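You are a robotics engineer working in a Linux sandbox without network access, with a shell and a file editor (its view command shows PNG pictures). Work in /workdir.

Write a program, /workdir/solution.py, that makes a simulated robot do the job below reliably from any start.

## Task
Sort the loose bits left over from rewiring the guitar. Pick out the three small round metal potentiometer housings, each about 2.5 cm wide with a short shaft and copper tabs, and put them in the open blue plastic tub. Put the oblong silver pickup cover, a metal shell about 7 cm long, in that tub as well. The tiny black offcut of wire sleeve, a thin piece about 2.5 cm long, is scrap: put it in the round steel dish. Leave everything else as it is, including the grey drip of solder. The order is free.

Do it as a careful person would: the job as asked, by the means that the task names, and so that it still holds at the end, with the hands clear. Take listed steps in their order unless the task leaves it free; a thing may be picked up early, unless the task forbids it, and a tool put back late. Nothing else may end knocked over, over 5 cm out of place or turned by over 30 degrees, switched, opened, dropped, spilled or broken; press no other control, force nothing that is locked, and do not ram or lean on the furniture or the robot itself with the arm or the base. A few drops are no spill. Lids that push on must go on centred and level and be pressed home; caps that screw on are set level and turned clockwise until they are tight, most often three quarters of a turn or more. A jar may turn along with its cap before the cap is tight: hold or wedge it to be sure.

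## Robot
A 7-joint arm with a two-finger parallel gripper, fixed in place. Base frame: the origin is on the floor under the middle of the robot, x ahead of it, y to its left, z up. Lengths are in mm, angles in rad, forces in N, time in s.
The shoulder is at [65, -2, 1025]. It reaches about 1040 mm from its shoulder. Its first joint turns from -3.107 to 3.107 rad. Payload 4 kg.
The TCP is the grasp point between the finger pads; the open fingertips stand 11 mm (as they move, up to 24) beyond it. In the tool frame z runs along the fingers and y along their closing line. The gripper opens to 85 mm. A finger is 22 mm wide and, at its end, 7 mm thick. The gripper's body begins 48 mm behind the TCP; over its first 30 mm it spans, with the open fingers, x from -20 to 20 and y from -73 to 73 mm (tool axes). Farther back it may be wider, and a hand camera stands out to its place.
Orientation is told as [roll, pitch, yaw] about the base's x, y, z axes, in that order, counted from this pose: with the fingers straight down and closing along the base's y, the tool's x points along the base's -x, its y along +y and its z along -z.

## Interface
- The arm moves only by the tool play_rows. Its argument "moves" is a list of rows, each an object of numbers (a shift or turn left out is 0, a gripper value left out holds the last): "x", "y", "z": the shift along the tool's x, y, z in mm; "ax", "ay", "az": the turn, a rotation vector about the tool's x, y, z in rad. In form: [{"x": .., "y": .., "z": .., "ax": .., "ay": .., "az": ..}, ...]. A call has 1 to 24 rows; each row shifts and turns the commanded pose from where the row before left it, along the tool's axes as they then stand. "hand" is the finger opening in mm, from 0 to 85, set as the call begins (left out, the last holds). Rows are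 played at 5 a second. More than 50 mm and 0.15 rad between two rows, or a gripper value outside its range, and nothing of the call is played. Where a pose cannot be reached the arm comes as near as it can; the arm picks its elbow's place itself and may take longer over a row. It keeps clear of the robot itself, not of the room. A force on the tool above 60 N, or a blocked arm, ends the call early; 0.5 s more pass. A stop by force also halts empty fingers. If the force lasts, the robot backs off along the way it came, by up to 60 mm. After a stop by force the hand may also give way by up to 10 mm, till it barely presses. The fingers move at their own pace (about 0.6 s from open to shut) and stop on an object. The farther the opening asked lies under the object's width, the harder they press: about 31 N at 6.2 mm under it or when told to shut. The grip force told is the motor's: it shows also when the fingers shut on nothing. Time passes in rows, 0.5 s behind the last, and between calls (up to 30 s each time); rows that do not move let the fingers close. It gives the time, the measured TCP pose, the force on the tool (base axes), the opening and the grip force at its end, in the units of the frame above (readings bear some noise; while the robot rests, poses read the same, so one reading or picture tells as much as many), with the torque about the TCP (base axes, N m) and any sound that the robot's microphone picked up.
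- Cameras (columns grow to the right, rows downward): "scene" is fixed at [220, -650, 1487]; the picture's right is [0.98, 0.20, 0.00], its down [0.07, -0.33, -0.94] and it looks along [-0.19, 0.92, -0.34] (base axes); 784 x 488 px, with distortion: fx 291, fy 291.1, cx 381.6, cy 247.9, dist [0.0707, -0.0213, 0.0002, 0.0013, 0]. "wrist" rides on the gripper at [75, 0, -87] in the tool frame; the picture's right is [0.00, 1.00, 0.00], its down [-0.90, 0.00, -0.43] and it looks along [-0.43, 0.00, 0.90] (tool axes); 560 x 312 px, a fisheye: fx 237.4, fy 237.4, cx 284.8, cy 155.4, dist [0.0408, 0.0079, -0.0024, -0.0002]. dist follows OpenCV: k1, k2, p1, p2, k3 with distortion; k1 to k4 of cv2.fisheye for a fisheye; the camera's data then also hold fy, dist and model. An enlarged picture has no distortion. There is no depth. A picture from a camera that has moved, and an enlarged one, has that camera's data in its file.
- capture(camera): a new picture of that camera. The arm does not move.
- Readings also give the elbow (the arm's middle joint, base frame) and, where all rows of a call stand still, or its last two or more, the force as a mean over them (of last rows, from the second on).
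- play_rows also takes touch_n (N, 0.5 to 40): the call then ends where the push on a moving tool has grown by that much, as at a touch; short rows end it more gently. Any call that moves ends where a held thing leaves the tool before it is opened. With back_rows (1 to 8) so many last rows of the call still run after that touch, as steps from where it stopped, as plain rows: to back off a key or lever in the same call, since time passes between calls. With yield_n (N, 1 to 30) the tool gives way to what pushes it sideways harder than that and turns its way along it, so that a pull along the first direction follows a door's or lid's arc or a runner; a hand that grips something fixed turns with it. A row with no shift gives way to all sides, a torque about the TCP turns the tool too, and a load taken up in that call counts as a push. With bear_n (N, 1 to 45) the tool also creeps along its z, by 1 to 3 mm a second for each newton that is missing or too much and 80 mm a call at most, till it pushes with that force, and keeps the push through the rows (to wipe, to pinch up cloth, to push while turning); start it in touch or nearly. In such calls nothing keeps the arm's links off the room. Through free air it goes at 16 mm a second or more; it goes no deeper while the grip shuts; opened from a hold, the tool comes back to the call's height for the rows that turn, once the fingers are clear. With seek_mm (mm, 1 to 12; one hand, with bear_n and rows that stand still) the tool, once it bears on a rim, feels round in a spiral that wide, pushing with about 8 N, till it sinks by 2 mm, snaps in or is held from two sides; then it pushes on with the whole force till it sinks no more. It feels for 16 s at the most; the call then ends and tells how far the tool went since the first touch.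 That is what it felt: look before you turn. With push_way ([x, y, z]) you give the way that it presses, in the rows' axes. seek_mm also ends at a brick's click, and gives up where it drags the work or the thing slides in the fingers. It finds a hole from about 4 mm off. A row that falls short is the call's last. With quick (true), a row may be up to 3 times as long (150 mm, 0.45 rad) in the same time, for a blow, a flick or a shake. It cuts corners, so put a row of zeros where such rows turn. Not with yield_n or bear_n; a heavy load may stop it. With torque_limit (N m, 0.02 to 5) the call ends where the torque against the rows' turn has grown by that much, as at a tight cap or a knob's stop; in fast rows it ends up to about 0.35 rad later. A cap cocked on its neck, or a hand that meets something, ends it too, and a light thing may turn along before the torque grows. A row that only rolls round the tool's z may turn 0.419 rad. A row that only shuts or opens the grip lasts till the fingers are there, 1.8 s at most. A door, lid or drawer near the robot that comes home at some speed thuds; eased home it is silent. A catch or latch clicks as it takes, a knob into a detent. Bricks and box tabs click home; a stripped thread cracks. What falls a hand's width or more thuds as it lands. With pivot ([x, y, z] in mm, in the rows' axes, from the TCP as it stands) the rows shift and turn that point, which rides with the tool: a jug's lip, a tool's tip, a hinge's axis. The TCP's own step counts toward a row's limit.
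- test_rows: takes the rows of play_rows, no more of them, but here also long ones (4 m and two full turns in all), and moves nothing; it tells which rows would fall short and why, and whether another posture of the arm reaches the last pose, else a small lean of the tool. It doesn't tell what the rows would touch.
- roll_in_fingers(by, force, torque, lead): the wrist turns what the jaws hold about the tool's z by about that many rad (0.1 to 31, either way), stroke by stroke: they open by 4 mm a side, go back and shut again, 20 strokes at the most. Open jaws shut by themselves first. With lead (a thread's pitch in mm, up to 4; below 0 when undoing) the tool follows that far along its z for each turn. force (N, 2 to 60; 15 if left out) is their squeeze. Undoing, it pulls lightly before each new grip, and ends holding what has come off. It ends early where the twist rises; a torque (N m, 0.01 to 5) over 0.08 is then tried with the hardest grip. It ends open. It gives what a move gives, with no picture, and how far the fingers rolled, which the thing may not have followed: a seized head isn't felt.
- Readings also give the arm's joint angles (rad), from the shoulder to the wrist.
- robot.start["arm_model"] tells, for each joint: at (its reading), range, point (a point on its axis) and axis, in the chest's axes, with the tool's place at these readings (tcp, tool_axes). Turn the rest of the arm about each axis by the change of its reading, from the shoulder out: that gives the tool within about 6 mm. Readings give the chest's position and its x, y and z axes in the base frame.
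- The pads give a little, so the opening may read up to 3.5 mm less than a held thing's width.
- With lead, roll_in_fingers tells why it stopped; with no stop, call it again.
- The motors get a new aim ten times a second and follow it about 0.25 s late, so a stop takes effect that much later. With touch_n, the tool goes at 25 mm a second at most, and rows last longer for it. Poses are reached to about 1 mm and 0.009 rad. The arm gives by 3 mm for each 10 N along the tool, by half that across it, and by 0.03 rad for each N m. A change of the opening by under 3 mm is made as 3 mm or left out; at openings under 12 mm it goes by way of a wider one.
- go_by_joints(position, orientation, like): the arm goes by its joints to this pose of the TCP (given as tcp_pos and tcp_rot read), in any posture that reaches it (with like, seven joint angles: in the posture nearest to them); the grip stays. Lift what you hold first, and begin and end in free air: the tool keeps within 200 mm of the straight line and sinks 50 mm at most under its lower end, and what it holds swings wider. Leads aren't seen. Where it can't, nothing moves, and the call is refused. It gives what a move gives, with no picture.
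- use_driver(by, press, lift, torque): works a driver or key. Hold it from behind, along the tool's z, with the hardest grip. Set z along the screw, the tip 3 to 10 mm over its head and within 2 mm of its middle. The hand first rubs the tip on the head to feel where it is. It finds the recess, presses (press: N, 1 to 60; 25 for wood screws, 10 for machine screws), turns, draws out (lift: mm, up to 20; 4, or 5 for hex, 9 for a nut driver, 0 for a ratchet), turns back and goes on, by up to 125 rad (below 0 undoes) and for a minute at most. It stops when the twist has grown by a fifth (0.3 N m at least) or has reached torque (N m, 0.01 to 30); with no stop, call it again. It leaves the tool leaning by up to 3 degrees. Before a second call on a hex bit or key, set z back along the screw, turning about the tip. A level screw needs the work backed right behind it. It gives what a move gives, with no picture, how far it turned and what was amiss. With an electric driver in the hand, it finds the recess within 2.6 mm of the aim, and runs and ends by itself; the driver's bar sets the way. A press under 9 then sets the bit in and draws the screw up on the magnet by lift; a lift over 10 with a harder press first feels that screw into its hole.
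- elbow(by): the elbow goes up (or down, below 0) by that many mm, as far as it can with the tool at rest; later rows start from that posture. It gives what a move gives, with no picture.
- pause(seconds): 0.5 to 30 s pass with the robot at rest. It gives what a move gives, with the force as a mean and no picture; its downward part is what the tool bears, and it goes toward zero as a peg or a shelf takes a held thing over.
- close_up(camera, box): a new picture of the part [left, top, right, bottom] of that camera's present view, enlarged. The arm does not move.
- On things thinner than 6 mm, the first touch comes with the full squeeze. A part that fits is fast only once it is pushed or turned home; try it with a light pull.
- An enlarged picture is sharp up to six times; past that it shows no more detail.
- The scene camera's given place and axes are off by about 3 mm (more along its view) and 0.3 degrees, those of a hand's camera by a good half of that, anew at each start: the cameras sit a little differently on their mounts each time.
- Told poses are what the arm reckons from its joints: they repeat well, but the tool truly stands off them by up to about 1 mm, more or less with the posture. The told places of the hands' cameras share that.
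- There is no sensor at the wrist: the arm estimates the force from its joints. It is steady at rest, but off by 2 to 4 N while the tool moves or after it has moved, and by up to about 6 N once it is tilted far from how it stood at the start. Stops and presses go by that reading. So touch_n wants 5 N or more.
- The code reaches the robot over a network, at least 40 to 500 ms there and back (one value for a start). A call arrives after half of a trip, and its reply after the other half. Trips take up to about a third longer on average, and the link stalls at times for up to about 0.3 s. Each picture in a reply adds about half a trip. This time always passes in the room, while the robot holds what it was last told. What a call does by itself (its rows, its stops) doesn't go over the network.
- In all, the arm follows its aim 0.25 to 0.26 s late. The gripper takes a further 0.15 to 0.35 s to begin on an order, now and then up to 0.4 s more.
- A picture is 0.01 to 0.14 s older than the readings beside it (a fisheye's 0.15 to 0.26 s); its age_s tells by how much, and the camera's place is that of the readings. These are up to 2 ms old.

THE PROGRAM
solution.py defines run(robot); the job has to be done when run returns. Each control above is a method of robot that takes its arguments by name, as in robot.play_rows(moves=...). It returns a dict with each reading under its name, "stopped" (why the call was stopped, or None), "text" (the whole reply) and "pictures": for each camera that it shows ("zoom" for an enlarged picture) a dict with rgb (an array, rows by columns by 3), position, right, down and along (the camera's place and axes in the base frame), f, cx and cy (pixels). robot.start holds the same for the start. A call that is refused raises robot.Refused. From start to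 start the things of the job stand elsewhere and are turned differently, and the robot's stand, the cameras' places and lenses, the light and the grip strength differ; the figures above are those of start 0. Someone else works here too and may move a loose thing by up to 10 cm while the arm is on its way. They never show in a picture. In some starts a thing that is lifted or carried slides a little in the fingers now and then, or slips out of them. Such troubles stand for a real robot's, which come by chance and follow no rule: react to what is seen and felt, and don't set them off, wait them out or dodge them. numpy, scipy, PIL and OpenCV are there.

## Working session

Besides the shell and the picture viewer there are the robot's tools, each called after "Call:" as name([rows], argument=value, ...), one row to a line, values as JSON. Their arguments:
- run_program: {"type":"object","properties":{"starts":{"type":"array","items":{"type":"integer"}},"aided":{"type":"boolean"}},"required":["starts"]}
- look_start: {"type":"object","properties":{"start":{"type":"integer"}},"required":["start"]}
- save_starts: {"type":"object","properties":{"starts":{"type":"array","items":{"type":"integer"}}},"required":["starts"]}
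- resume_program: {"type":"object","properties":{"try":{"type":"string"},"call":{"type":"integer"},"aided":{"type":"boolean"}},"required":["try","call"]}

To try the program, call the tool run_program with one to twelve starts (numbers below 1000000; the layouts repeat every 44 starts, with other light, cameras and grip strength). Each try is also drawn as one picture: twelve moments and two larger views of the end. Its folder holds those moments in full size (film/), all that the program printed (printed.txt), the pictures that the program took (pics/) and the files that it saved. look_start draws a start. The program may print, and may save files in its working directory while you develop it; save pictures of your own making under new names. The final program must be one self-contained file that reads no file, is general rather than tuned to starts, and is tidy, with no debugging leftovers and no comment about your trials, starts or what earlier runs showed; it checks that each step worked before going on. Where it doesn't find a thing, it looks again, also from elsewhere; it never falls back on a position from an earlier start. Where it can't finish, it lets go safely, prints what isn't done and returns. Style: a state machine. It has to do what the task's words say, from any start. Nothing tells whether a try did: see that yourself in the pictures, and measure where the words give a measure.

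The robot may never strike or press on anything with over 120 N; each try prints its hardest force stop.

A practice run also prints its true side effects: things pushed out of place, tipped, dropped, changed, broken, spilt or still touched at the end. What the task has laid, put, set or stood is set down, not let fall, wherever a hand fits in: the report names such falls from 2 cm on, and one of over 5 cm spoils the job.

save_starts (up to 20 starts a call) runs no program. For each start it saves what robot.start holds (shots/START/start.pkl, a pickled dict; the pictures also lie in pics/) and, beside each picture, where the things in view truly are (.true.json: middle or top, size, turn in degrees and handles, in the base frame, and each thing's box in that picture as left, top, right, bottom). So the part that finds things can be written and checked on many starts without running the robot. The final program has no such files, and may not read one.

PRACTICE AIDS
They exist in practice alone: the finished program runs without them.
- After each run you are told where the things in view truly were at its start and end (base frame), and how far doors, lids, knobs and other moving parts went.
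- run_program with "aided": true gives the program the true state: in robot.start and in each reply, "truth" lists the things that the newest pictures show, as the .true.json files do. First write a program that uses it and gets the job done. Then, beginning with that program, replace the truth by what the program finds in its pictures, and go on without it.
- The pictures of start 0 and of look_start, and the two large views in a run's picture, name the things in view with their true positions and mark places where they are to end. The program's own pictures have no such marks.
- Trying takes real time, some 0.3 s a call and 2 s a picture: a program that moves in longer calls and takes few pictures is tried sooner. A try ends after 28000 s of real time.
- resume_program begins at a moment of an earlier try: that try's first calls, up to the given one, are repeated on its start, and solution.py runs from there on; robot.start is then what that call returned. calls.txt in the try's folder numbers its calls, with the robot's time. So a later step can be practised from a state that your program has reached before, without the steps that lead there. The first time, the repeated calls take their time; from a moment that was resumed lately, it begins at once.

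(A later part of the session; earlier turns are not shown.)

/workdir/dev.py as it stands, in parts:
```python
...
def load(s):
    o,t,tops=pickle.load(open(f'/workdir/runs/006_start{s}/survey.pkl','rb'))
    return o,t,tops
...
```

Call:
run_program(starts=[34,35,36,37,38,39,40,41,42,43])

```text
start 34: the program ran to its end; ended at 403 s after 229 calls; force stops 0; side effects: none; picture: runs/029_start34/film.png
truly, at the start (base frame, mm): spare pot middle [666.0, 262.0, 770.0], turned -105.0 degrees; parts tub middle [380.0, 520.0, 782.0], turned -90.0 degrees; spare pot middle [579.0, 273.0, 770.0], turned 164.0 degrees; spare pot middle [736.0, 122.0, 770.0], turned -63.0 degrees; pickup cover middle [764.0, 185.0, 767.0], turned -163.0 degrees; sleeve offcut middle [691.0, 254.0, 762.0], turned 41.0 degrees; steel parts dish middle [400.0, 250.0, 781.0], turned 180.0 degrees; angled jack plug middle [493.0, 376.0, 766.0], turned 85.0 degrees; extension socket middle [418.0, 65.0, 783.0], turned -10.0 degrees; small pick bag middle [553.0, 478.0, 769.0], turned 175.0 degrees; dry tip sponge middle [514.0, 11.0, 811.0], turned 169.0 degrees; guitar lead middle [597.0, 483.0, 764.0]; soldering iron plug middle [410.0, 20.0, 783.0], turned -10.0 degrees; cordless drill middle [817.0, 407.0, 889.0], turned 1.0 degrees; soldering iron switch middle [492.0, -103.0, 846.0], slid to 0.0 (shut 0.0, open 8.0); soldering stand middle [499.0, -64.0, 804.0], turned 169.0 degrees
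truly, at the end (base frame, mm): spare pot middle [402.0, 552.0, 774.0], turned -89.0 degrees; parts tub middle [380.0, 520.0, 782.0], turned -90.0 degrees; spare pot middle [380.0, 521.0, 774.0], turned -179.0 degrees; spare pot middle [365.0, 553.0, 774.0], turned -90.0 degrees; pickup cover middle [382.0, 491.0, 771.0], turned 180.0 degrees; sleeve offcut middle [397.0, 260.0, 776.0], turned 105.0 degrees; steel parts dish middle [400.0, 250.0, 781.0], turned 180.0 degrees; dry tip sponge middle [514.0, 11.0, 811.0], turned 169.0 degrees; extension socket middle [418.0, 65.0, 783.0], turned -10.0 degrees; soldering iron plug middle [410.0, 20.0, 783.0], turned -10.0 degrees; soldering iron middle [496.0, -78.0, 835.0], turned -11.0 degrees; soldering stand middle [499.0, -64.0, 804.0], turned 169.0 degrees; soldering iron cord middle [547.0, -52.0, 767.0]; marker pen cap middle [334.0, -81.0, 767.0], turned -172.0 degrees; marker pen middle [340.0, -127.0, 766.0], turned -172.0 degrees; angled jack plug middle [493.0, 376.0, 766.0], turned 85.0 degrees
truly, parts that move: soldering iron switch slides from 0 (shut) to 8 (open) mm: 0 at the start, 0 to 0 on the way, 0 at the end; drill chuck turns from 0 (shut) to 360 (open) degrees: 0 at the start, 0 to 0 on the way, 0 at the end; drill clutch ring turns from 0 (shut) to 180 (open) degrees: 0 at the start, 0 to 0 on the way, 0 at the end; drill trigger slides from 0 (shut) to 7 (open) mm: -0 at the start, -0 to -0 on the way, -0 at the end; drill battery release latch turns from 0 (shut) to 12 (open) degrees: -0 at the start, -0 to -0 on the way, -0 at the end; tuner power key slides from 0 (shut) to 2 (open) mm: -0 at the start, -0 to -0 on the way, -0 at the end; sixth string tuning peg turns from 0 (shut) to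 360 (open) degrees: 0 at the start, 0 to 0 on the way, 0 at the end; fifth string tuning peg turns from 0 (shut) to 360 (open) degrees: 0 at the start, 0 to 0 on the way, 0 at the end
Done: the pots and the cover are in the tub, the offcut is in the dish.

start 35: the program ran to its end; ended at 392 s after 249 calls; force stops 0; side effects: none; picture: runs/029_start35/film.png
truly, at the start (base frame, mm): spare pot middle [810.0, 321.0, 770.0], turned -173.0 degrees; parts tub middle [380.0, 570.0, 782.0], turned -90.0 degrees; spare pot middle [670.0, 319.0, 770.0], turned -122.0 degrees; spare pot middle [715.0, 206.0, 770.0], turned 153.0 degrees; pickup cover middle [818.0, 249.0, 767.0], turned 97.0 degrees; steel parts dish middle [400.0, 300.0, 781.0], turned 180.0 degrees; angled jack plug middle [493.0, 426.0, 766.0], turned 85.0 degrees; extension socket middle [418.0, 115.0, 783.0], turned -10.0 degrees; soldering iron plug middle [410.0, 70.0, 783.0], turned -10.0 degrees; small pick bag middle [553.0, 528.0, 769.0], turned 175.0 degrees; fourth string tuning peg middle [337.0, 721.0, 810.0], turned to 0.0 degrees (shut 0.0, open 360.0); fifth string tuning peg middle [377.0, 721.0, 808.0], turned to 0.0 degrees (shut 0.0, open 360.0); dry tip sponge middle [514.0, 61.0, 811.0], turned 169.0 degrees; sixth string tuning peg middle [417.0, 721.0, 807.0], turned to 0.0 degrees (shut 0.0, open 360.0)
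truly, at the end (base frame, mm): spare pot middle [374.0, 567.0, 774.0], turned -162.0 degrees; parts tub middle [380.0, 570.0, 782.0], turned -90.0 degrees; spare pot middle [402.0, 603.0, 774.0], turned -89.0 degrees; spare pot middle [358.0, 603.0, 774.0], turned 73.0 degrees; pickup cover middle [385.0, 539.0, 771.0], turned 0.0 degrees; sleeve offcut middle [407.0, 300.0, 776.0], turned -15.0 degrees; steel parts dish middle [400.0, 300.0, 781.0], turned 180.0 degrees; dry tip sponge middle [514.0, 61.0, 811.0], turned 169.0 degrees; soldering iron middle [497.0, -28.0, 835.0], turned -11.0 degrees; extension socket middle [418.0, 115.0, 783.0], turned -10.0 degrees; soldering iron plug middle [410.0, 70.0, 783.0], turned -10.0 degrees; soldering stand middle [499.0, -14.0, 804.0], turned 169.0 degrees; soldering iron cord middle [547.0, -2.0, 767.0]; marker pen cap middle [334.0, -31.0, 767.0], turned -172.0 degrees; marker pen middle [340.0, -77.0, 766.0], turned -172.0 degrees; angled jack plug middle [493.0, 426.0, 766.0], turned 85.0 degrees
truly, parts that move: fourth string tuning peg turns from 0 (shut) to 360 (open) degrees: 0 at the start, 0 to 0 on the way, 0 at the end; fifth string tuning peg turns from 0 (shut) to 360 (open) degrees: 0 at the start, 0 to 0 on the way, 0 at the end; sixth string tuning peg turns from 0 (shut) to 360 (open) degrees: 0 at the start, 0 to 0 on the way, 0 at the end; drill chuck turns from 0 (shut) to 360 (open) degrees: 0 at the start, 0 to 0 on the way, 0 at the end; soldering iron switch slides from 0 (shut) to 8 (open) mm: 0 at the start, 0 to 0 on the way, 0 at the end; drill clutch ring turns from 0 (shut) to 180 (open) degrees: 0 at the start, 0 to 0 on the way, 0 at the end; drill trigger slides from 0 (shut)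 to 7 (open) mm: -0 at the start, -0 to -0 on the way, -0 at the end; drill battery release latch turns from 0 (shut) to 12 (open) degrees: -0 at the start, -0 to -0 on the way, -0 at the end
Done: the pots and the cover are in the tub, the offcut is in the dish.

start 36: the program ran to its end; ended at 414 s after 283 calls; force stops 0; side effects: sleeve offcut was let fall 5 cm into its place; picture: runs/029_start36/film.png
truly, at the start (base frame, mm): spare pot middle [632.0, 278.0, 770.0], turned -76.0 degrees; parts tub middle [330.0, 570.0, 782.0], turned -90.0 degrees; spare pot middle [455.0, 320.0, 770.0], turned 67.0 degrees; spare pot middle [565.0, 272.0, 770.0], turned 100.0 degrees; pickup cover middle [741.0, 232.0, 767.0], turned -78.0 degrees; steel parts dish middle [350.0, 300.0, 781.0], turned 180.0 degrees; angled jack plug middle [443.0, 426.0, 766.0], turned 85.0 degrees; fourth string tuning peg middle [286.0, 721.0, 810.0], turned to 0.0 degrees (shut 0.0, open 360.0); fifth string tuning peg middle [326.0, 721.0, 808.0], turned to 0.0 degrees (shut 0.0, open 360.0); sixth string tuning peg middle [366.0, 722.0, 807.0], turned to 0.0 degrees (shut 0.0, open 360.0); small pick bag middle [503.0, 528.0, 769.0], turned 175.0 degrees; extension socket middle [368.0, 115.0, 783.0], turned -10.0 degrees; guitar lead middle [547.0, 533.0, 764.0]
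truly, at the end (base frame, mm): spare pot middle [352.0, 603.0, 774.0], turned -89.0 degrees; parts tub middle [330.0, 569.0, 782.0], turned -90.0 degrees; spare pot middle [332.0, 574.0, 774.0], turned -1.0 degrees; spare pot middle [307.0, 599.0, 774.0], turned 89.0 degrees; pickup cover middle [328.0, 538.0, 771.0], turned -1.0 degrees; steel parts dish middle [350.0, 300.0, 781.0], turned 180.0 degrees; dry tip sponge middle [464.0, 62.0, 811.0], turned 169.0 degrees; soldering iron middle [447.0, -28.0, 835.0], turned -11.0 degrees; extension socket middle [368.0, 115.0, 783.0], turned -10.0 degrees; soldering iron plug middle [360.0, 71.0, 783.0], turned -10.0 degrees; soldering stand middle [449.0, -14.0, 804.0], turned 169.0 degrees; soldering iron cord middle [497.0, -2.0, 767.0]; marker pen cap middle [284.0, -31.0, 767.0], turned -172.0 degrees; marker pen middle [290.0, -77.0, 766.0], turned -172.0 degrees; drill chuck middle [768.0, 367.0, 958.0], turned to 0.0 degrees (shut 0.0, open 360.0); angled jack plug middle [443.0, 426.0, 766.0], turned 85.0 degrees
truly, parts that move: fourth string tuning peg turns from 0 (shut) to 360 (open) degrees: 0 at the start, 0 to 0 on the way, 0 at the end; fifth string tuning peg turns from 0 (shut) to 360 (open) degrees: 0 at the start, 0 to 0 on the way, 0 at the end; sixth string tuning peg turns from 0 (shut) to 360 (open) degrees: 0 at the start, 0 to 0 on the way, 0 at the end; drill chuck turns from 0 (shut) to 360 (open) degrees: 0 at the start, 0 to 0 on the way, 0 at the end; drill clutch ring turns from 0 (shut) to 180 (open) degrees: 0 at the start, 0 to 0 on the way, 0 at the end; drill trigger slides from 0 (shut) to 7 (open) mm: -0 at the start, -0 to -0 on the way, -0 at the end; drill battery release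 latch turns from 0 (shut) to 12 (open) degrees: -0 at the start, -0 to -0 on the way, -0 at the end; drill direction switch slides from -4 (shut) to 4 (open) mm: -4 at the start, -4 to -4 on the way, -4 at the end
Not done: 1 of 1 sleeve offcut(s) not seen in the dish.

start 37: the program ran to its end; ended at 496 s after 279 calls; force stops 0; side effects: none; picture: runs/029_start37/film.png
truly, at the start (base frame, mm): spare pot middle [652.0, 222.0, 770.0], turned -131.0 degrees; parts tub middle [330.0, 570.0, 782.0], turned -90.0 degrees; spare pot middle [693.0, 144.0, 770.0], turned -171.0 degrees; spare pot middle [734.0, 260.0, 770.0], turned -48.0 degrees; pickup cover middle [636.0, 284.0, 767.0], turned 24.0 degrees; steel parts dish middle [350.0, 300.0, 781.0], turned 180.0 degrees; angled jack plug middle [443.0, 426.0, 766.0], turned 85.0 degrees; extension socket middle [368.0, 115.0, 783.0], turned -10.0 degrees; dry tip sponge middle [464.0, 61.0, 811.0], turned 169.0 degrees; drill chuck middle [768.0, 367.0, 958.0], turned to 0.0 degrees (shut 0.0, open 360.0); soldering iron plug middle [360.0, 70.0, 783.0], turned -10.0 degrees; drill clutch ring middle [768.0, 399.0, 958.0], turned to 0.0 degrees (shut 0.0, open 180.0); small pick bag middle [503.0, 528.0, 769.0], turned 175.0 degrees; drill trigger middle [767.0, 433.0, 911.0], slid to -0.0 (shut 0.0, open 7.0); soldering iron middle [447.0, -28.0, 835.0], turned -11.0 degrees; cordless drill middle [767.0, 457.0, 889.0], turned 1.0 degrees
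truly, at the end (base frame, mm): spare pot middle [326.0, 570.0, 780.0], turned -165.0 degrees; parts tub middle [330.0, 569.0, 782.0], turned -90.0 degrees; spare pot middle [355.0, 604.0, 774.0], turned -91.0 degrees; spare pot middle [312.0, 597.0, 774.0], turned 107.0 degrees; pickup cover middle [332.0, 540.0, 771.0], turned 0.0 degrees; sleeve offcut middle [327.0, 319.0, 776.0], turned -44.0 degrees; steel parts dish middle [350.0, 300.0, 781.0], turned 180.0 degrees; dry tip sponge middle [464.0, 61.0, 811.0], turned 169.0 degrees; soldering iron middle [447.0, -28.0, 835.0], turned -11.0 degrees; extension socket middle [368.0, 115.0, 783.0], turned -10.0 degrees; soldering iron plug middle [360.0, 70.0, 783.0], turned -10.0 degrees; soldering stand middle [449.0, -14.0, 804.0], turned 169.0 degrees; soldering iron cord middle [497.0, -2.0, 767.0]; marker pen cap middle [284.0, -31.0, 767.0], turned -172.0 degrees; marker pen middle [290.0, -77.0, 766.0], turned -172.0 degrees; drill chuck middle [768.0, 367.0, 958.0], turned to 0.0 degrees (shut 0.0, open 360.0)
truly, parts that move: drill chuck turns from 0 (shut) to 360 (open) degrees: 0 at the start, 0 to 0 on the way, 0 at the end; drill clutch ring turns from 0 (shut) to 180 (open) degrees: 0 at the start, 0 to 0 on the way, 0 at the end; drill trigger slides from 0 (shut) to 7 (open) mm: -0 at the start, -0 to -0 on the way, -0 at the end; soldering iron switch slides from 0 (shut) to 8 (open) mm: 0 at the start, 0 to 0 on the way, 0 at the end; drill battery release latch turns from 0 (shut) to 12 (open) degrees: -0 at the start, -0 to -0 on the way, -0 at the end; drill direction switch slides from -4 (shut) to 4 (open) mm: -4 at the start, -4 to -4 on the way, -4 at the end; sixth string tuning peg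 turns from 0 (shut) to 360 (open) degrees: 0 at the start, 0 to 0 on the way, 0 at the end; fifth string tuning peg turns from 0 (shut) to 360 (open) degrees: 0 at the start, 0 to 0 on the way, 0 at the end
Done: the pots and the cover are in the tub, the offcut is in the dish.

start 38: the program ran to its end; ended at 386 s after 240 calls; force stops 0; side effects: none; picture: runs/029_start38/film.png
truly, at the start (base frame, mm): spare pot middle [590.0, 246.0, 770.0], turned 162.0 degrees; parts tub middle [330.0, 570.0, 782.0], turned -90.0 degrees; spare pot middle [560.0, 288.0, 770.0], turned 94.0 degrees; spare pot middle [682.0, 320.0, 770.0], turned -97.0 degrees; pickup cover middle [812.0, 209.0, 767.0], turned 0.0 degrees; steel parts dish middle [350.0, 300.0, 781.0], turned 180.0 degrees; dry tip sponge middle [464.0, 61.0, 811.0], turned 169.0 degrees; soldering iron switch middle [442.0, -53.0, 846.0], slid to 0.0 (shut 0.0, open 8.0); soldering iron middle [447.0, -28.0, 835.0], turned -11.0 degrees; extension socket middle [368.0, 115.0, 783.0], turned -10.0 degrees; soldering iron plug middle [360.0, 70.0, 783.0], turned -10.0 degrees; soldering stand middle [449.0, -14.0, 804.0], turned 169.0 degrees; soldering iron cord middle [497.0, -2.0, 767.0]; drill chuck middle [768.0, 367.0, 958.0], turned to 0.0 degrees (shut 0.0, open 360.0); marker pen cap middle [284.0, -31.0, 767.0], turned -172.0 degrees; drill clutch ring middle [768.0, 399.0, 958.0], turned to 0.0 degrees (shut 0.0, open 180.0)
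truly, at the end (base frame, mm): spare pot middle [330.0, 571.0, 774.0], turned 163.0 degrees; parts tub middle [330.0, 570.0, 782.0], turned -90.0 degrees; spare pot middle [348.0, 604.0, 774.0], turned 72.0 degrees; spare pot middle [316.0, 603.0, 774.0], turned 70.0 degrees; pickup cover middle [333.0, 542.0, 771.0], turned -1.0 degrees; sleeve offcut middle [361.0, 295.0, 776.0], turned 165.0 degrees; steel parts dish middle [350.0, 300.0, 781.0], turned 180.0 degrees; dry tip sponge middle [464.0, 61.0, 811.0], turned 169.0 degrees; soldering iron switch middle [442.0, -53.0, 846.0], slid to 0.0 (shut 0.0, open 8.0); soldering iron middle [447.0, -28.0, 835.0], turned -11.0 degrees; extension socket middle [368.0, 115.0, 783.0], turned -10.0 degrees; soldering iron plug middle [360.0, 70.0, 783.0], turned -10.0 degrees; soldering stand middle [449.0, -14.0, 804.0], turned 169.0 degrees; soldering iron cord middle [497.0, -2.0, 767.0]; marker pen cap middle [284.0, -31.0, 767.0], turned -172.0 degrees; marker pen middle [290.0, -77.0, 766.0], turned -172.0 degrees
truly, parts that move: soldering iron switch slides from 0 (shut) to 8 (open) mm: 0 at the start, 0 to 0 on the way, 0 at the end; drill chuck turns from 0 (shut) to 360 (open) degrees: 0 at the start, 0 to 0 on the way, 0 at the end; drill clutch ring turns from 0 (shut) to 180 (open) degrees: 0 at the start, 0 to 0 on the way, 0 at the end; drill trigger slides from 0 (shut) to 7 (open) mm: -0 at the start, -0 to -0 on the way, -0 at the end; drill battery release latch turns from 0 (shut) to 12 (open) degrees: -0 at the start, -0 to -0 on the way, -0 at the end; drill direction switch slides from -4 (shut) to 4 (open) mm: -4 at the start, -4 to -4 on the way, -4 at the end; sixth string tuning peg turns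 from 0 (shut) to 360 (open) degrees: 0 at the start, 0 to 0 on the way, 0 at the end; fifth string tuning peg turns from 0 (shut) to 360 (open) degrees: 0 at the start, 0 to 0 on the way, 0 at the end
Done: the pots and the cover are in the tub, the offcut is in the dish.

start 39: the program ran to its end; ended at 604 s after 364 calls; force stops 0; side effects: none; picture: runs/029_start39/film.png
truly, at the start (base frame, mm): spare pot middle [634.0, 323.0, 770.0], turned -162.0 degrees; parts tub middle [330.0, 570.0, 782.0], turned -90.0 degrees; spare pot middle [687.0, 294.0, 770.0], turned -61.0 degrees; spare pot middle [648.0, 234.0, 770.0], turned 179.0 degrees; pickup cover middle [750.0, 275.0, 767.0], turned -68.0 degrees; steel parts dish middle [350.0, 300.0, 781.0], turned 180.0 degrees; dry tip sponge middle [464.0, 62.0, 811.0], turned 169.0 degrees; soldering iron middle [447.0, -28.0, 835.0], turned -11.0 degrees; extension socket middle [368.0, 115.0, 783.0], turned -10.0 degrees; soldering iron plug middle [360.0, 71.0, 783.0], turned -10.0 degrees; soldering stand middle [449.0, -14.0, 804.0], turned 169.0 degrees; soldering iron cord middle [497.0, -2.0, 767.0]; marker pen cap middle [284.0, -31.0, 767.0], turned -172.0 degrees; marker pen middle [290.0, -77.0, 766.0], turned -172.0 degrees; drill chuck middle [768.0, 367.0, 958.0], turned to 0.0 degrees (shut 0.0, open 360.0); drill clutch ring middle [768.0, 399.0, 958.0], turned to 0.0 degrees (shut 0.0, open 180.0)
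truly, at the end (base frame, mm): spare pot middle [316.0, 539.0, 774.0], turned -119.0 degrees; parts tub middle [330.0, 570.0, 782.0], turned -90.0 degrees; spare pot middle [336.0, 557.0, 774.0], turned 4.0 degrees; spare pot middle [354.0, 536.0, 774.0], turned -72.0 degrees; pickup cover middle [335.0, 600.0, 771.0], turned -1.0 degrees; sleeve offcut middle [351.0, 309.0, 776.0], turned 179.0 degrees; steel parts dish middle [350.0, 300.0, 781.0], turned 180.0 degrees; dry tip sponge middle [464.0, 62.0, 811.0], turned 169.0 degrees; soldering iron middle [447.0, -28.0, 835.0], turned -11.0 degrees; extension socket middle [368.0, 115.0, 783.0], turned -10.0 degrees; soldering iron plug middle [360.0, 71.0, 783.0], turned -10.0 degrees; soldering stand middle [449.0, -14.0, 804.0], turned 169.0 degrees; soldering iron cord middle [497.0, -2.0, 767.0]; marker pen cap middle [284.0, -31.0, 767.0], turned -172.0 degrees; marker pen middle [290.0, -77.0, 766.0], turned -172.0 degrees; drill chuck middle [768.0, 367.0, 958.0], turned to 0.0 degrees (shut 0.0, open 360.0)
truly, parts that move: drill chuck turns from 0 (shut) to 360 (open) degrees: 0 at the start, 0 to 0 on the way, 0 at the end; drill clutch ring turns from 0 (shut) to 180 (open) degrees: 0 at the start, 0 to 0 on the way, 0 at the end; drill trigger slides from 0 (shut) to 7 (open) mm: -0 at the start, -0 to -0 on the way, -0 at the end; drill battery release latch turns from 0 (shut) to 12 (open) degrees: -0 at the start, -0 to -0 on the way, -0 at the end; drill direction switch slides from -4 (shut) to 4 (open) mm: -4 at the start, -4 to -4 on the way, -4 at the end; sixth string tuning peg turns from 0 (shut) to 360 (open) degrees: 0 at the start, 0 to 0 on the way, 0 at the end; fifth string tuning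 peg turns from 0 (shut) to 360 (open) degrees: 0 at the start, 0 to 0 on the way, 0 at the end; fourth string tuning peg turns from 0 (shut) to 360 (open) degrees: 0 at the start, 0 to 0 on the way, 0 at the end
Done: the pots and the cover are in the tub, the offcut is in the dish.

start 40: the program ran to its end; ended at 411 s after 275 calls; force stops 0; side effects: none; picture: runs/029_start40/film.png
truly, at the start (base frame, mm): spare pot middle [652.0, 174.0, 770.0], turned 6.0 degrees; parts tub middle [330.0, 570.0, 782.0], turned -90.0 degrees; spare pot middle [469.0, 254.0, 770.0], turned 43.0 degrees; spare pot middle [610.0, 265.0, 770.0], turned -122.0 degrees; pickup cover middle [710.0, 272.0, 767.0], turned 153.0 degrees; steel parts dish middle [350.0, 300.0, 781.0], turned 180.0 degrees; soldering iron middle [447.0, -28.0, 835.0], turned -11.0 degrees; dry tip sponge middle [464.0, 62.0, 811.0], turned 169.0 degrees; soldering stand middle [449.0, -14.0, 804.0], turned 169.0 degrees; soldering iron cord middle [497.0, -2.0, 767.0]; soldering iron plug middle [360.0, 71.0, 783.0], turned -10.0 degrees; extension socket middle [368.0, 115.0, 783.0], turned -10.0 degrees; marker pen cap middle [284.0, -31.0, 767.0], turned -172.0 degrees; marker pen middle [290.0, -77.0, 766.0], turned -172.0 degrees; wiring jig middle [640.0, -210.0, 777.0], turned -180.0 degrees
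truly, at the end (base frame, mm): spare pot middle [348.0, 539.0, 774.0], turned 34.0 degrees; parts tub middle [330.0, 570.0, 782.0], turned -90.0 degrees; spare pot middle [327.0, 568.0, 774.0], turned 18.0 degrees; spare pot middle [308.0, 537.0, 774.0], turned 93.0 degrees; pickup cover middle [329.0, 602.0, 771.0], turned -3.0 degrees; sleeve offcut middle [335.0, 312.0, 776.0], turned 135.0 degrees; steel parts dish middle [350.0, 300.0, 781.0], turned 180.0 degrees; dry tip sponge middle [464.0, 62.0, 811.0], turned 169.0 degrees; soldering iron middle [447.0, -28.0, 835.0], turned -11.0 degrees; extension socket middle [368.0, 115.0, 783.0], turned -10.0 degrees; soldering iron plug middle [360.0, 71.0, 783.0], turned -10.0 degrees; soldering stand middle [449.0, -14.0, 804.0], turned 169.0 degrees; soldering iron cord middle [497.0, -2.0, 767.0]; marker pen cap middle [284.0, -31.0, 767.0], turned -172.0 degrees; marker pen middle [290.0, -77.0, 766.0], turned -172.0 degrees; drill chuck middle [768.0, 367.0, 958.0], turned to 0.0 degrees (shut 0.0, open 360.0)
truly, parts that move: drill chuck turns from 0 (shut) to 360 (open) degrees: 0 at the start, 0 to 0 on the way, 0 at the end; drill clutch ring turns from 0 (shut) to 180 (open) degrees: 0 at the start, 0 to 0 on the way, 0 at the end; drill trigger slides from 0 (shut) to 7 (open) mm: -0 at the start, -0 to -0 on the way, -0 at the end; drill battery release latch turns from 0 (shut) to 12 (open) degrees: -0 at the start, -0 to -0 on the way, -0 at the end; sixth string tuning peg turns from 0 (shut) to 360 (open) degrees: 0 at the start, 0 to 0 on the way, 0 at the end; drill direction switch slides from -4 (shut) to 4 (open) mm: -4 at the start, -4 to -4 on the way, -4 at the end; fifth string tuning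 peg turns from 0 (shut) to 360 (open) degrees: 0 at the start, 0 to 0 on the way, 0 at the end; fourth string tuning peg turns from 0 (shut) to 360 (open) degrees: 0 at the start, 0 to 0 on the way, 0 at the end
Done: the pots and the cover are in the tub, the offcut is in the dish.

start 41: the simulator could not run this start; take another

start 42: the program ran to its end; ended at 451 s after 231 calls; force stops 0; side effects: none; picture: runs/029_start42/film.png
truly, at the start (base frame, mm): spare pot middle [696.0, 293.0, 770.0], turned -65.0 degrees; parts tub middle [380.0, 570.0, 782.0], turned -90.0 degrees; spare pot middle [527.0, 241.0, 770.0], turned 22.0 degrees; spare pot middle [740.0, 311.0, 770.0], turned 177.0 degrees; pickup cover middle [713.0, 140.0, 767.0], turned 102.0 degrees; steel parts dish middle [400.0, 300.0, 781.0], turned 180.0 degrees; angled jack plug middle [493.0, 426.0, 766.0], turned 85.0 degrees; extension socket middle [418.0, 115.0, 783.0], turned -10.0 degrees; soldering iron plug middle [410.0, 70.0, 783.0], turned -10.0 degrees; small pick bag middle [553.0, 528.0, 769.0], turned 175.0 degrees; dry tip sponge middle [514.0, 61.0, 811.0], turned 169.0 degrees; extension lead middle [245.0, 305.0, 1494.0]; guitar lead middle [597.0, 533.0, 764.0]
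truly, at the end (base frame, mm): spare pot middle [363.0, 605.0, 774.0], turned -122.0 degrees; parts tub middle [380.0, 570.0, 782.0], turned -90.0 degrees; spare pot middle [378.0, 577.0, 774.0], turned 17.0 degrees; spare pot middle [392.0, 605.0, 774.0], turned 104.0 degrees; pickup cover middle [378.0, 541.0, 771.0], turned 0.0 degrees; sleeve offcut middle [405.0, 312.0, 776.0], turned -121.0 degrees; steel parts dish middle [400.0, 300.0, 781.0], turned 180.0 degrees; dry tip sponge middle [514.0, 61.0, 811.0], turned 169.0 degrees; soldering iron switch middle [492.0, -53.0, 846.0], slid to 0.0 (shut 0.0, open 8.0); soldering iron middle [497.0, -28.0, 835.0], turned -11.0 degrees; extension socket middle [418.0, 115.0, 783.0], turned -10.0 degrees; soldering iron plug middle [410.0, 70.0, 783.0], turned -10.0 degrees; soldering stand middle [499.0, -14.0, 804.0], turned 169.0 degrees; soldering iron cord middle [547.0, -2.0, 767.0]; marker pen cap middle [334.0, -31.0, 767.0], turned -172.0 degrees; marker pen middle [340.0, -77.0, 766.0], turned -172.0 degrees
truly, parts that move: soldering iron switch slides from 0 (shut) to 8 (open) mm: 0 at the start, 0 to 0 on the way, 0 at the end; drill chuck turns from 0 (shut) to 360 (open) degrees: 0 at the start, 0 to 0 on the way, 0 at the end; drill clutch ring turns from 0 (shut) to 180 (open) degrees: 0 at the start, 0 to 0 on the way, 0 at the end; drill trigger slides from 0 (shut) to 7 (open) mm: -0 at the start, -0 to -0 on the way, -0 at the end; drill battery release latch turns from 0 (shut) to 12 (open) degrees: -0 at the start, -0 to -0 on the way, -0 at the end; sixth string tuning peg turns from 0 (shut) to 360 (open) degrees: 0 at the start, 0 to 0 on the way, 0 at the end; fifth string tuning peg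 turns from 0 (shut) to 360 (open) degrees: 0 at the start, 0 to 0 on the way, 0 at the end; drill direction switch slides from -4 (shut) to 4 (open) mm: -4 at the start, -4 to -4 on the way, -4 at the end
Done: the pots and the cover are in the tub, the offcut is in the dish.

start 43: the program ran to its end; ended at 491 s after 268 calls; force stops 0; side effects: none; picture: runs/029_start43/film.png
truly, at the start (base frame, mm): spare pot middle [530.0, 360.0, 770.0], turned -180.0 degrees; parts tub middle [330.0, 620.0, 782.0], turned -90.0 degrees; spare pot middle [664.0, 308.0, 770.0], turned -28.0 degrees; spare pot middle [586.0, 312.0, 770.0], turned -75.0 degrees; pickup cover middle [800.0, 281.0, 767.0], turned -29.0 degrees; steel parts dish middle [350.0, 350.0, 781.0], turned 180.0 degrees; dry tip sponge middle [464.0, 112.0, 811.0], turned 169.0 degrees; extension socket middle [368.0, 165.0, 783.0], turned -10.0 degrees; soldering iron plug middle [360.0, 121.0, 783.0], turned -10.0 degrees; soldering iron switch middle [442.0, -3.0, 846.0], slid to 0.0 (shut 0.0, open 8.0); soldering iron middle [447.0, 22.0, 835.0], turned -11.0 degrees; soldering stand middle [449.0, 36.0, 804.0], turned 169.0 degrees; soldering iron cord middle [497.0, 48.0, 767.0]; angled jack plug middle [443.0, 476.0, 766.0], turned 85.0 degrees; drill chuck middle [768.0, 417.0, 958.0], turned to 0.0 degrees (shut 0.0, open 360.0); drill clutch ring middle [768.0, 449.0, 958.0], turned to 0.0 degrees (shut 0.0, open 180.0)
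truly, at the end (base frame, mm): spare pot middle [352.0, 650.0, 774.0], turned -105.0 degrees; parts tub middle [330.0, 620.0, 782.0], turned -90.0 degrees; spare pot middle [307.0, 653.0, 774.0], turned 107.0 degrees; spare pot middle [329.0, 624.0, 774.0], turned 2.0 degrees; pickup cover middle [331.0, 593.0, 771.0], turned -1.0 degrees; sleeve offcut middle [330.0, 369.0, 776.0], turned -45.0 degrees; steel parts dish middle [350.0, 350.0, 781.0], turned -180.0 degrees; soldering iron switch middle [442.0, -3.0, 846.0], slid to 0.0 (shut 0.0, open 8.0); soldering iron middle [447.0, 22.0, 835.0], turned -11.0 degrees; dry tip sponge middle [464.0, 112.0, 811.0], turned 169.0 degrees; soldering stand middle [449.0, 36.0, 804.0], turned 169.0 degrees; soldering iron plug middle [360.0, 121.0, 783.0], turned -10.0 degrees; extension socket middle [368.0, 165.0, 783.0], turned -10.0 degrees; soldering iron cord middle [497.0, 48.0, 767.0]; marker pen cap middle [284.0, 19.0, 767.0], turned -172.0 degrees; marker pen middle [290.0, -27.0, 766.0], turned -172.0 degrees
truly, parts that move: soldering iron switch slides from 0 (shut) to 8 (open) mm: 0 at the start, 0 to 0 on the way, 0 at the end; drill chuck turns from 0 (shut) to 360 (open) degrees: 0 at the start, 0 to 0 on the way, 0 at the end; drill clutch ring turns from 0 (shut) to 180 (open) degrees: 0 at the start, 0 to 0 on the way, 0 at the end; drill trigger slides from 0 (shut) to 7 (open) mm: -0 at the start, -0 to -0 on the way, -0 at the end; drill battery release latch turns from 0 (shut) to 12 (open) degrees: -0 at the start, -0 to -0 on the way, -0 at the end; drill direction switch slides from -4 (shut) to 4 (open) mm: -4 at the start, -4 to -4 on the way, -4 at the end; sixth string tuning peg turns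 from 0 (shut) to 360 (open) degrees: 0 at the start, 0 to 0 on the way, 0 at the end; fifth string tuning peg turns from 0 (shut) to 360 (open) degrees: 0 at the start, 0 to 0 on the way, 0 at the end
Done: the pots and the cover are in the tub, the offcut is in the dish.
```

```bash
cd /workdir && ls runs/029_start36 runs/029_start36/pics | head -120 | tr '\n' ' '; echo; sed -n 175,283p runs/029_start36/calls.txt | cut -c1-150
```

```text
runs/029_start36: calls.txt film film.png pics printed.txt solution.py  runs/029_start36/pics: 000_scene.json 000_scene.png 000_wrist.json 000_wrist.png 010_wrist.json 010_wrist.png 012_wrist.json 012_wrist.png 013_zoom.json 013_zoom.png 016_wrist.json 016_wrist.png 019_wrist.json 019_wrist.png 020_zoom.json 020_zoom.png 023_wrist.json 023_wrist.png 026_wrist.json 026_wrist.png 027_zoom.json 027_zoom.png 030_wrist.json 030_wrist.png 032_wrist.json 032_wrist.png 033_zoom.json 033_zoom.png 037_wrist.json 037_wrist.png 039_wrist.json 039_wrist.png 040_zoom.json 040_zoom.png 048_wrist.json 048_wrist.png 050_wrist.json 050_wrist.png 051_zoom.json 051_zoom.png 056_zoom.json 056_zoom.png 060_zoom.json 060_zoom.png 064_zoom.json 064_zoom.png 081_wrist.json 081_wrist.png 086_wrist.json 086_wrist.png 094_wrist.json 094_wrist.png 095_zoom.json 095_zoom.png 101_zoom.json 101_zoom.png 103_zoom.json 103_zoom.png 113_zoom.json 113_zoom.png 125_wrist.json 125_wrist.png 130_wrist.json 130_wrist.png 139_wrist.json 139_wrist.png 140_zoom.json 140_zoom.png 145_zoom.json 145_zoom.png 148_zoom.json 148_zoom.png 155_zoom.json 155_zoom.png 165_wrist.json 165_wrist.png 170_wrist.json 170_wrist.png 177_wrist.json 177_wrist.png 178_zoom.json 178_zoom.png 181_zoom.json 181_zoom.png 183_zoom.json 183_zoom.png 184_wrist.json 184_wrist.png 187_zoom.json 187_zoom.png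 200_wrist.json 200_wrist.png 204_wrist.json 204_wrist.png 211_wrist.json 211_wrist.png 212_zoom.json 212_zoom.png 216_zoom.json 216_zoom.png 218_zoom.json 218_zoom.png 224_zoom.json 224_zoom.png 236_zoom.json 236_zoom.png 240_zoom.json 240_zoom.png 243_zoom.json 243_zoom.png 246_zoom.json 
175 267.8 s play_rows
176 269.6 s play_rows
177 271.3 s play_rows
178 272.3 s play_rows
179 272.4 s capture
180 272.7 s close_up
181 276.2 s play_rows
182 277.4 s elbow
183 279.8 s play_rows
184 279.9 s close_up
185 281.7 s play_rows
186 281.8 s close_up
187 284.3 s play_rows
188 285.9 s play_rows
189 287.3 s play_rows
190 288.5 s elbow
191 288.6 s close_up
192 291.1 s play_rows
193 292.7 s play_rows
194 294.9 s play_rows
195 295.9 s play_rows
196 297.9 s play_rows
197 299.5 s play_rows
198 310.2 s play_rows
199 311.7 s elbow
200 313.3 s play_rows
201 314.9 s play_rows
202 315.0 s close_up
203 316.7 s play_rows
204 317.9 s elbow
205 318.0 s close_up
206 320.0 s play_rows
207 321.3 s elbow
208 321.4 s close_up
209 323.3 s play_rows
210 324.5 s play_rows
211 324.6 s close_up
212 326.9 s play_rows
213 328.2 s play_rows
214 328.3 s close_up
215 330.4 s play_rows
216 331.4 s play_rows
217 331.5 s close_up
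218 333.4 s play_rows
219 335.0 s play_rows
220 335.1 s close_up
221 337.1 s play_rows
222 338.5 s play_rows
223 340.1 s play_rows
224 340.2 s close_up
225 342.3 s play_rows
226 343.5 s play_rows
227 343.6 s close_up
228 345.2 s play_rows
229 346.5 s elbow
230 347.7 s play_rows
231 347.8 s close_up
232 350.3 s play_rows
233 351.5 s elbow
234 353.7 s play_rows
235 355.7 s play_rows
236 357.0 s elbow
237 358.0 s play_rows
238 358.1 s close_up
239 359.9 s play_rows
240 360.0 s close_up
241 362.8 s play_rows
242 365.0 s play_rows
243 365.3 s close_up
244 367.0 s play_rows
245 368.2 s elbow
246 368.3 s close_up
247 370.1 s play_rows
248 371.3 s elbow
249 372.9 s play_rows
250 374.3 s elbow
251 375.4 s play_rows
252 375.5 s close_up
253 377.6 s play_rows
254 378.6 s play_rows
255 378.7 s close_up
256 380.7 s play_rows
257 381.7 s play_rows
258 381.8 s close_up
259 384.3 s play_rows
260 384.4 s close_up
261 386.5 s play_rows
262 387.7 s play_rows
263 387.8 s close_up
264 389.9 s play_rows
265 391.9 s play_rows
266 393.1 s elbow
267 394.7 s play_rows
268 394.8 s close_up
269 397.6 s play_rows
270 397.7 s capture
271 398.0 s close_up
272 400.2 s play_rows
273 401.8 s play_rows
274 402.9 s elbow
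275 403.0 s capture
276 403.2 s close_up
277 405.4 s play_rows
278 406.5 s elbow
279 408.5 s play_rows
280 409.7 s elbow
281 411.7 s play_rows
282 412.9 s play_rows
283 414.0 s elbow
```

View /workdir/runs/029_start36/film.png

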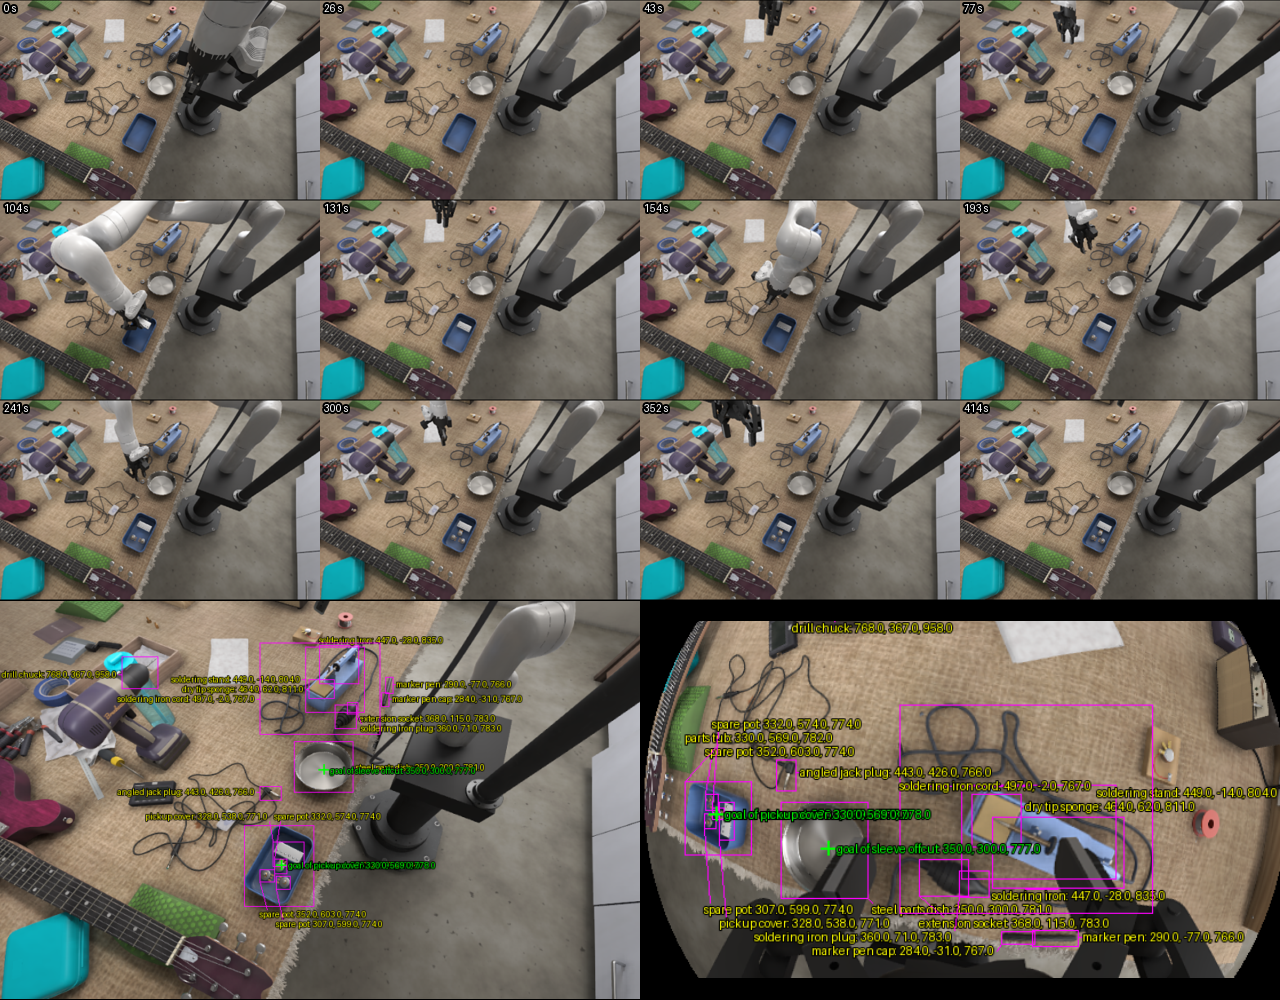

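```bash
cd /workdir && python3 -c "
from PIL import Image, ImageDraw
import json
S=['216_zoom','218_zoom','224_zoom','236_zoom','240_zoom']
W=Image.new('RGB',(3*620,2*620))
for i,s in enumerate(S):
    im=Image.open(f'runs/029_start36/pics/{s}.png').convert('RGB'); print(s,im.size,json.load(open(f'runs/029_start36/pics/{s}.json')).get('position'))
    im=im.resize((620,620),Image.BICUBIC)
    ImageDraw.Draw(im).text((4,4),str(s),fill=(255,0,0))
    W.paste(im,((i%3)*620,(i//3)*620))
W.save('m1.png')
"
```

```text
216_zoom (560, 560) [666.3, 159.0, 1168.4]
218_zoom (560, 560) [666.5, 239.3, 1168.1]
224_zoom (560, 560) [703.4, 198.9, 943.4]
236_zoom (560, 560) [507.1, 229.3, 1167.6]
240_zoom (560, 560) [564.4, 171.7, 1167.9]
```

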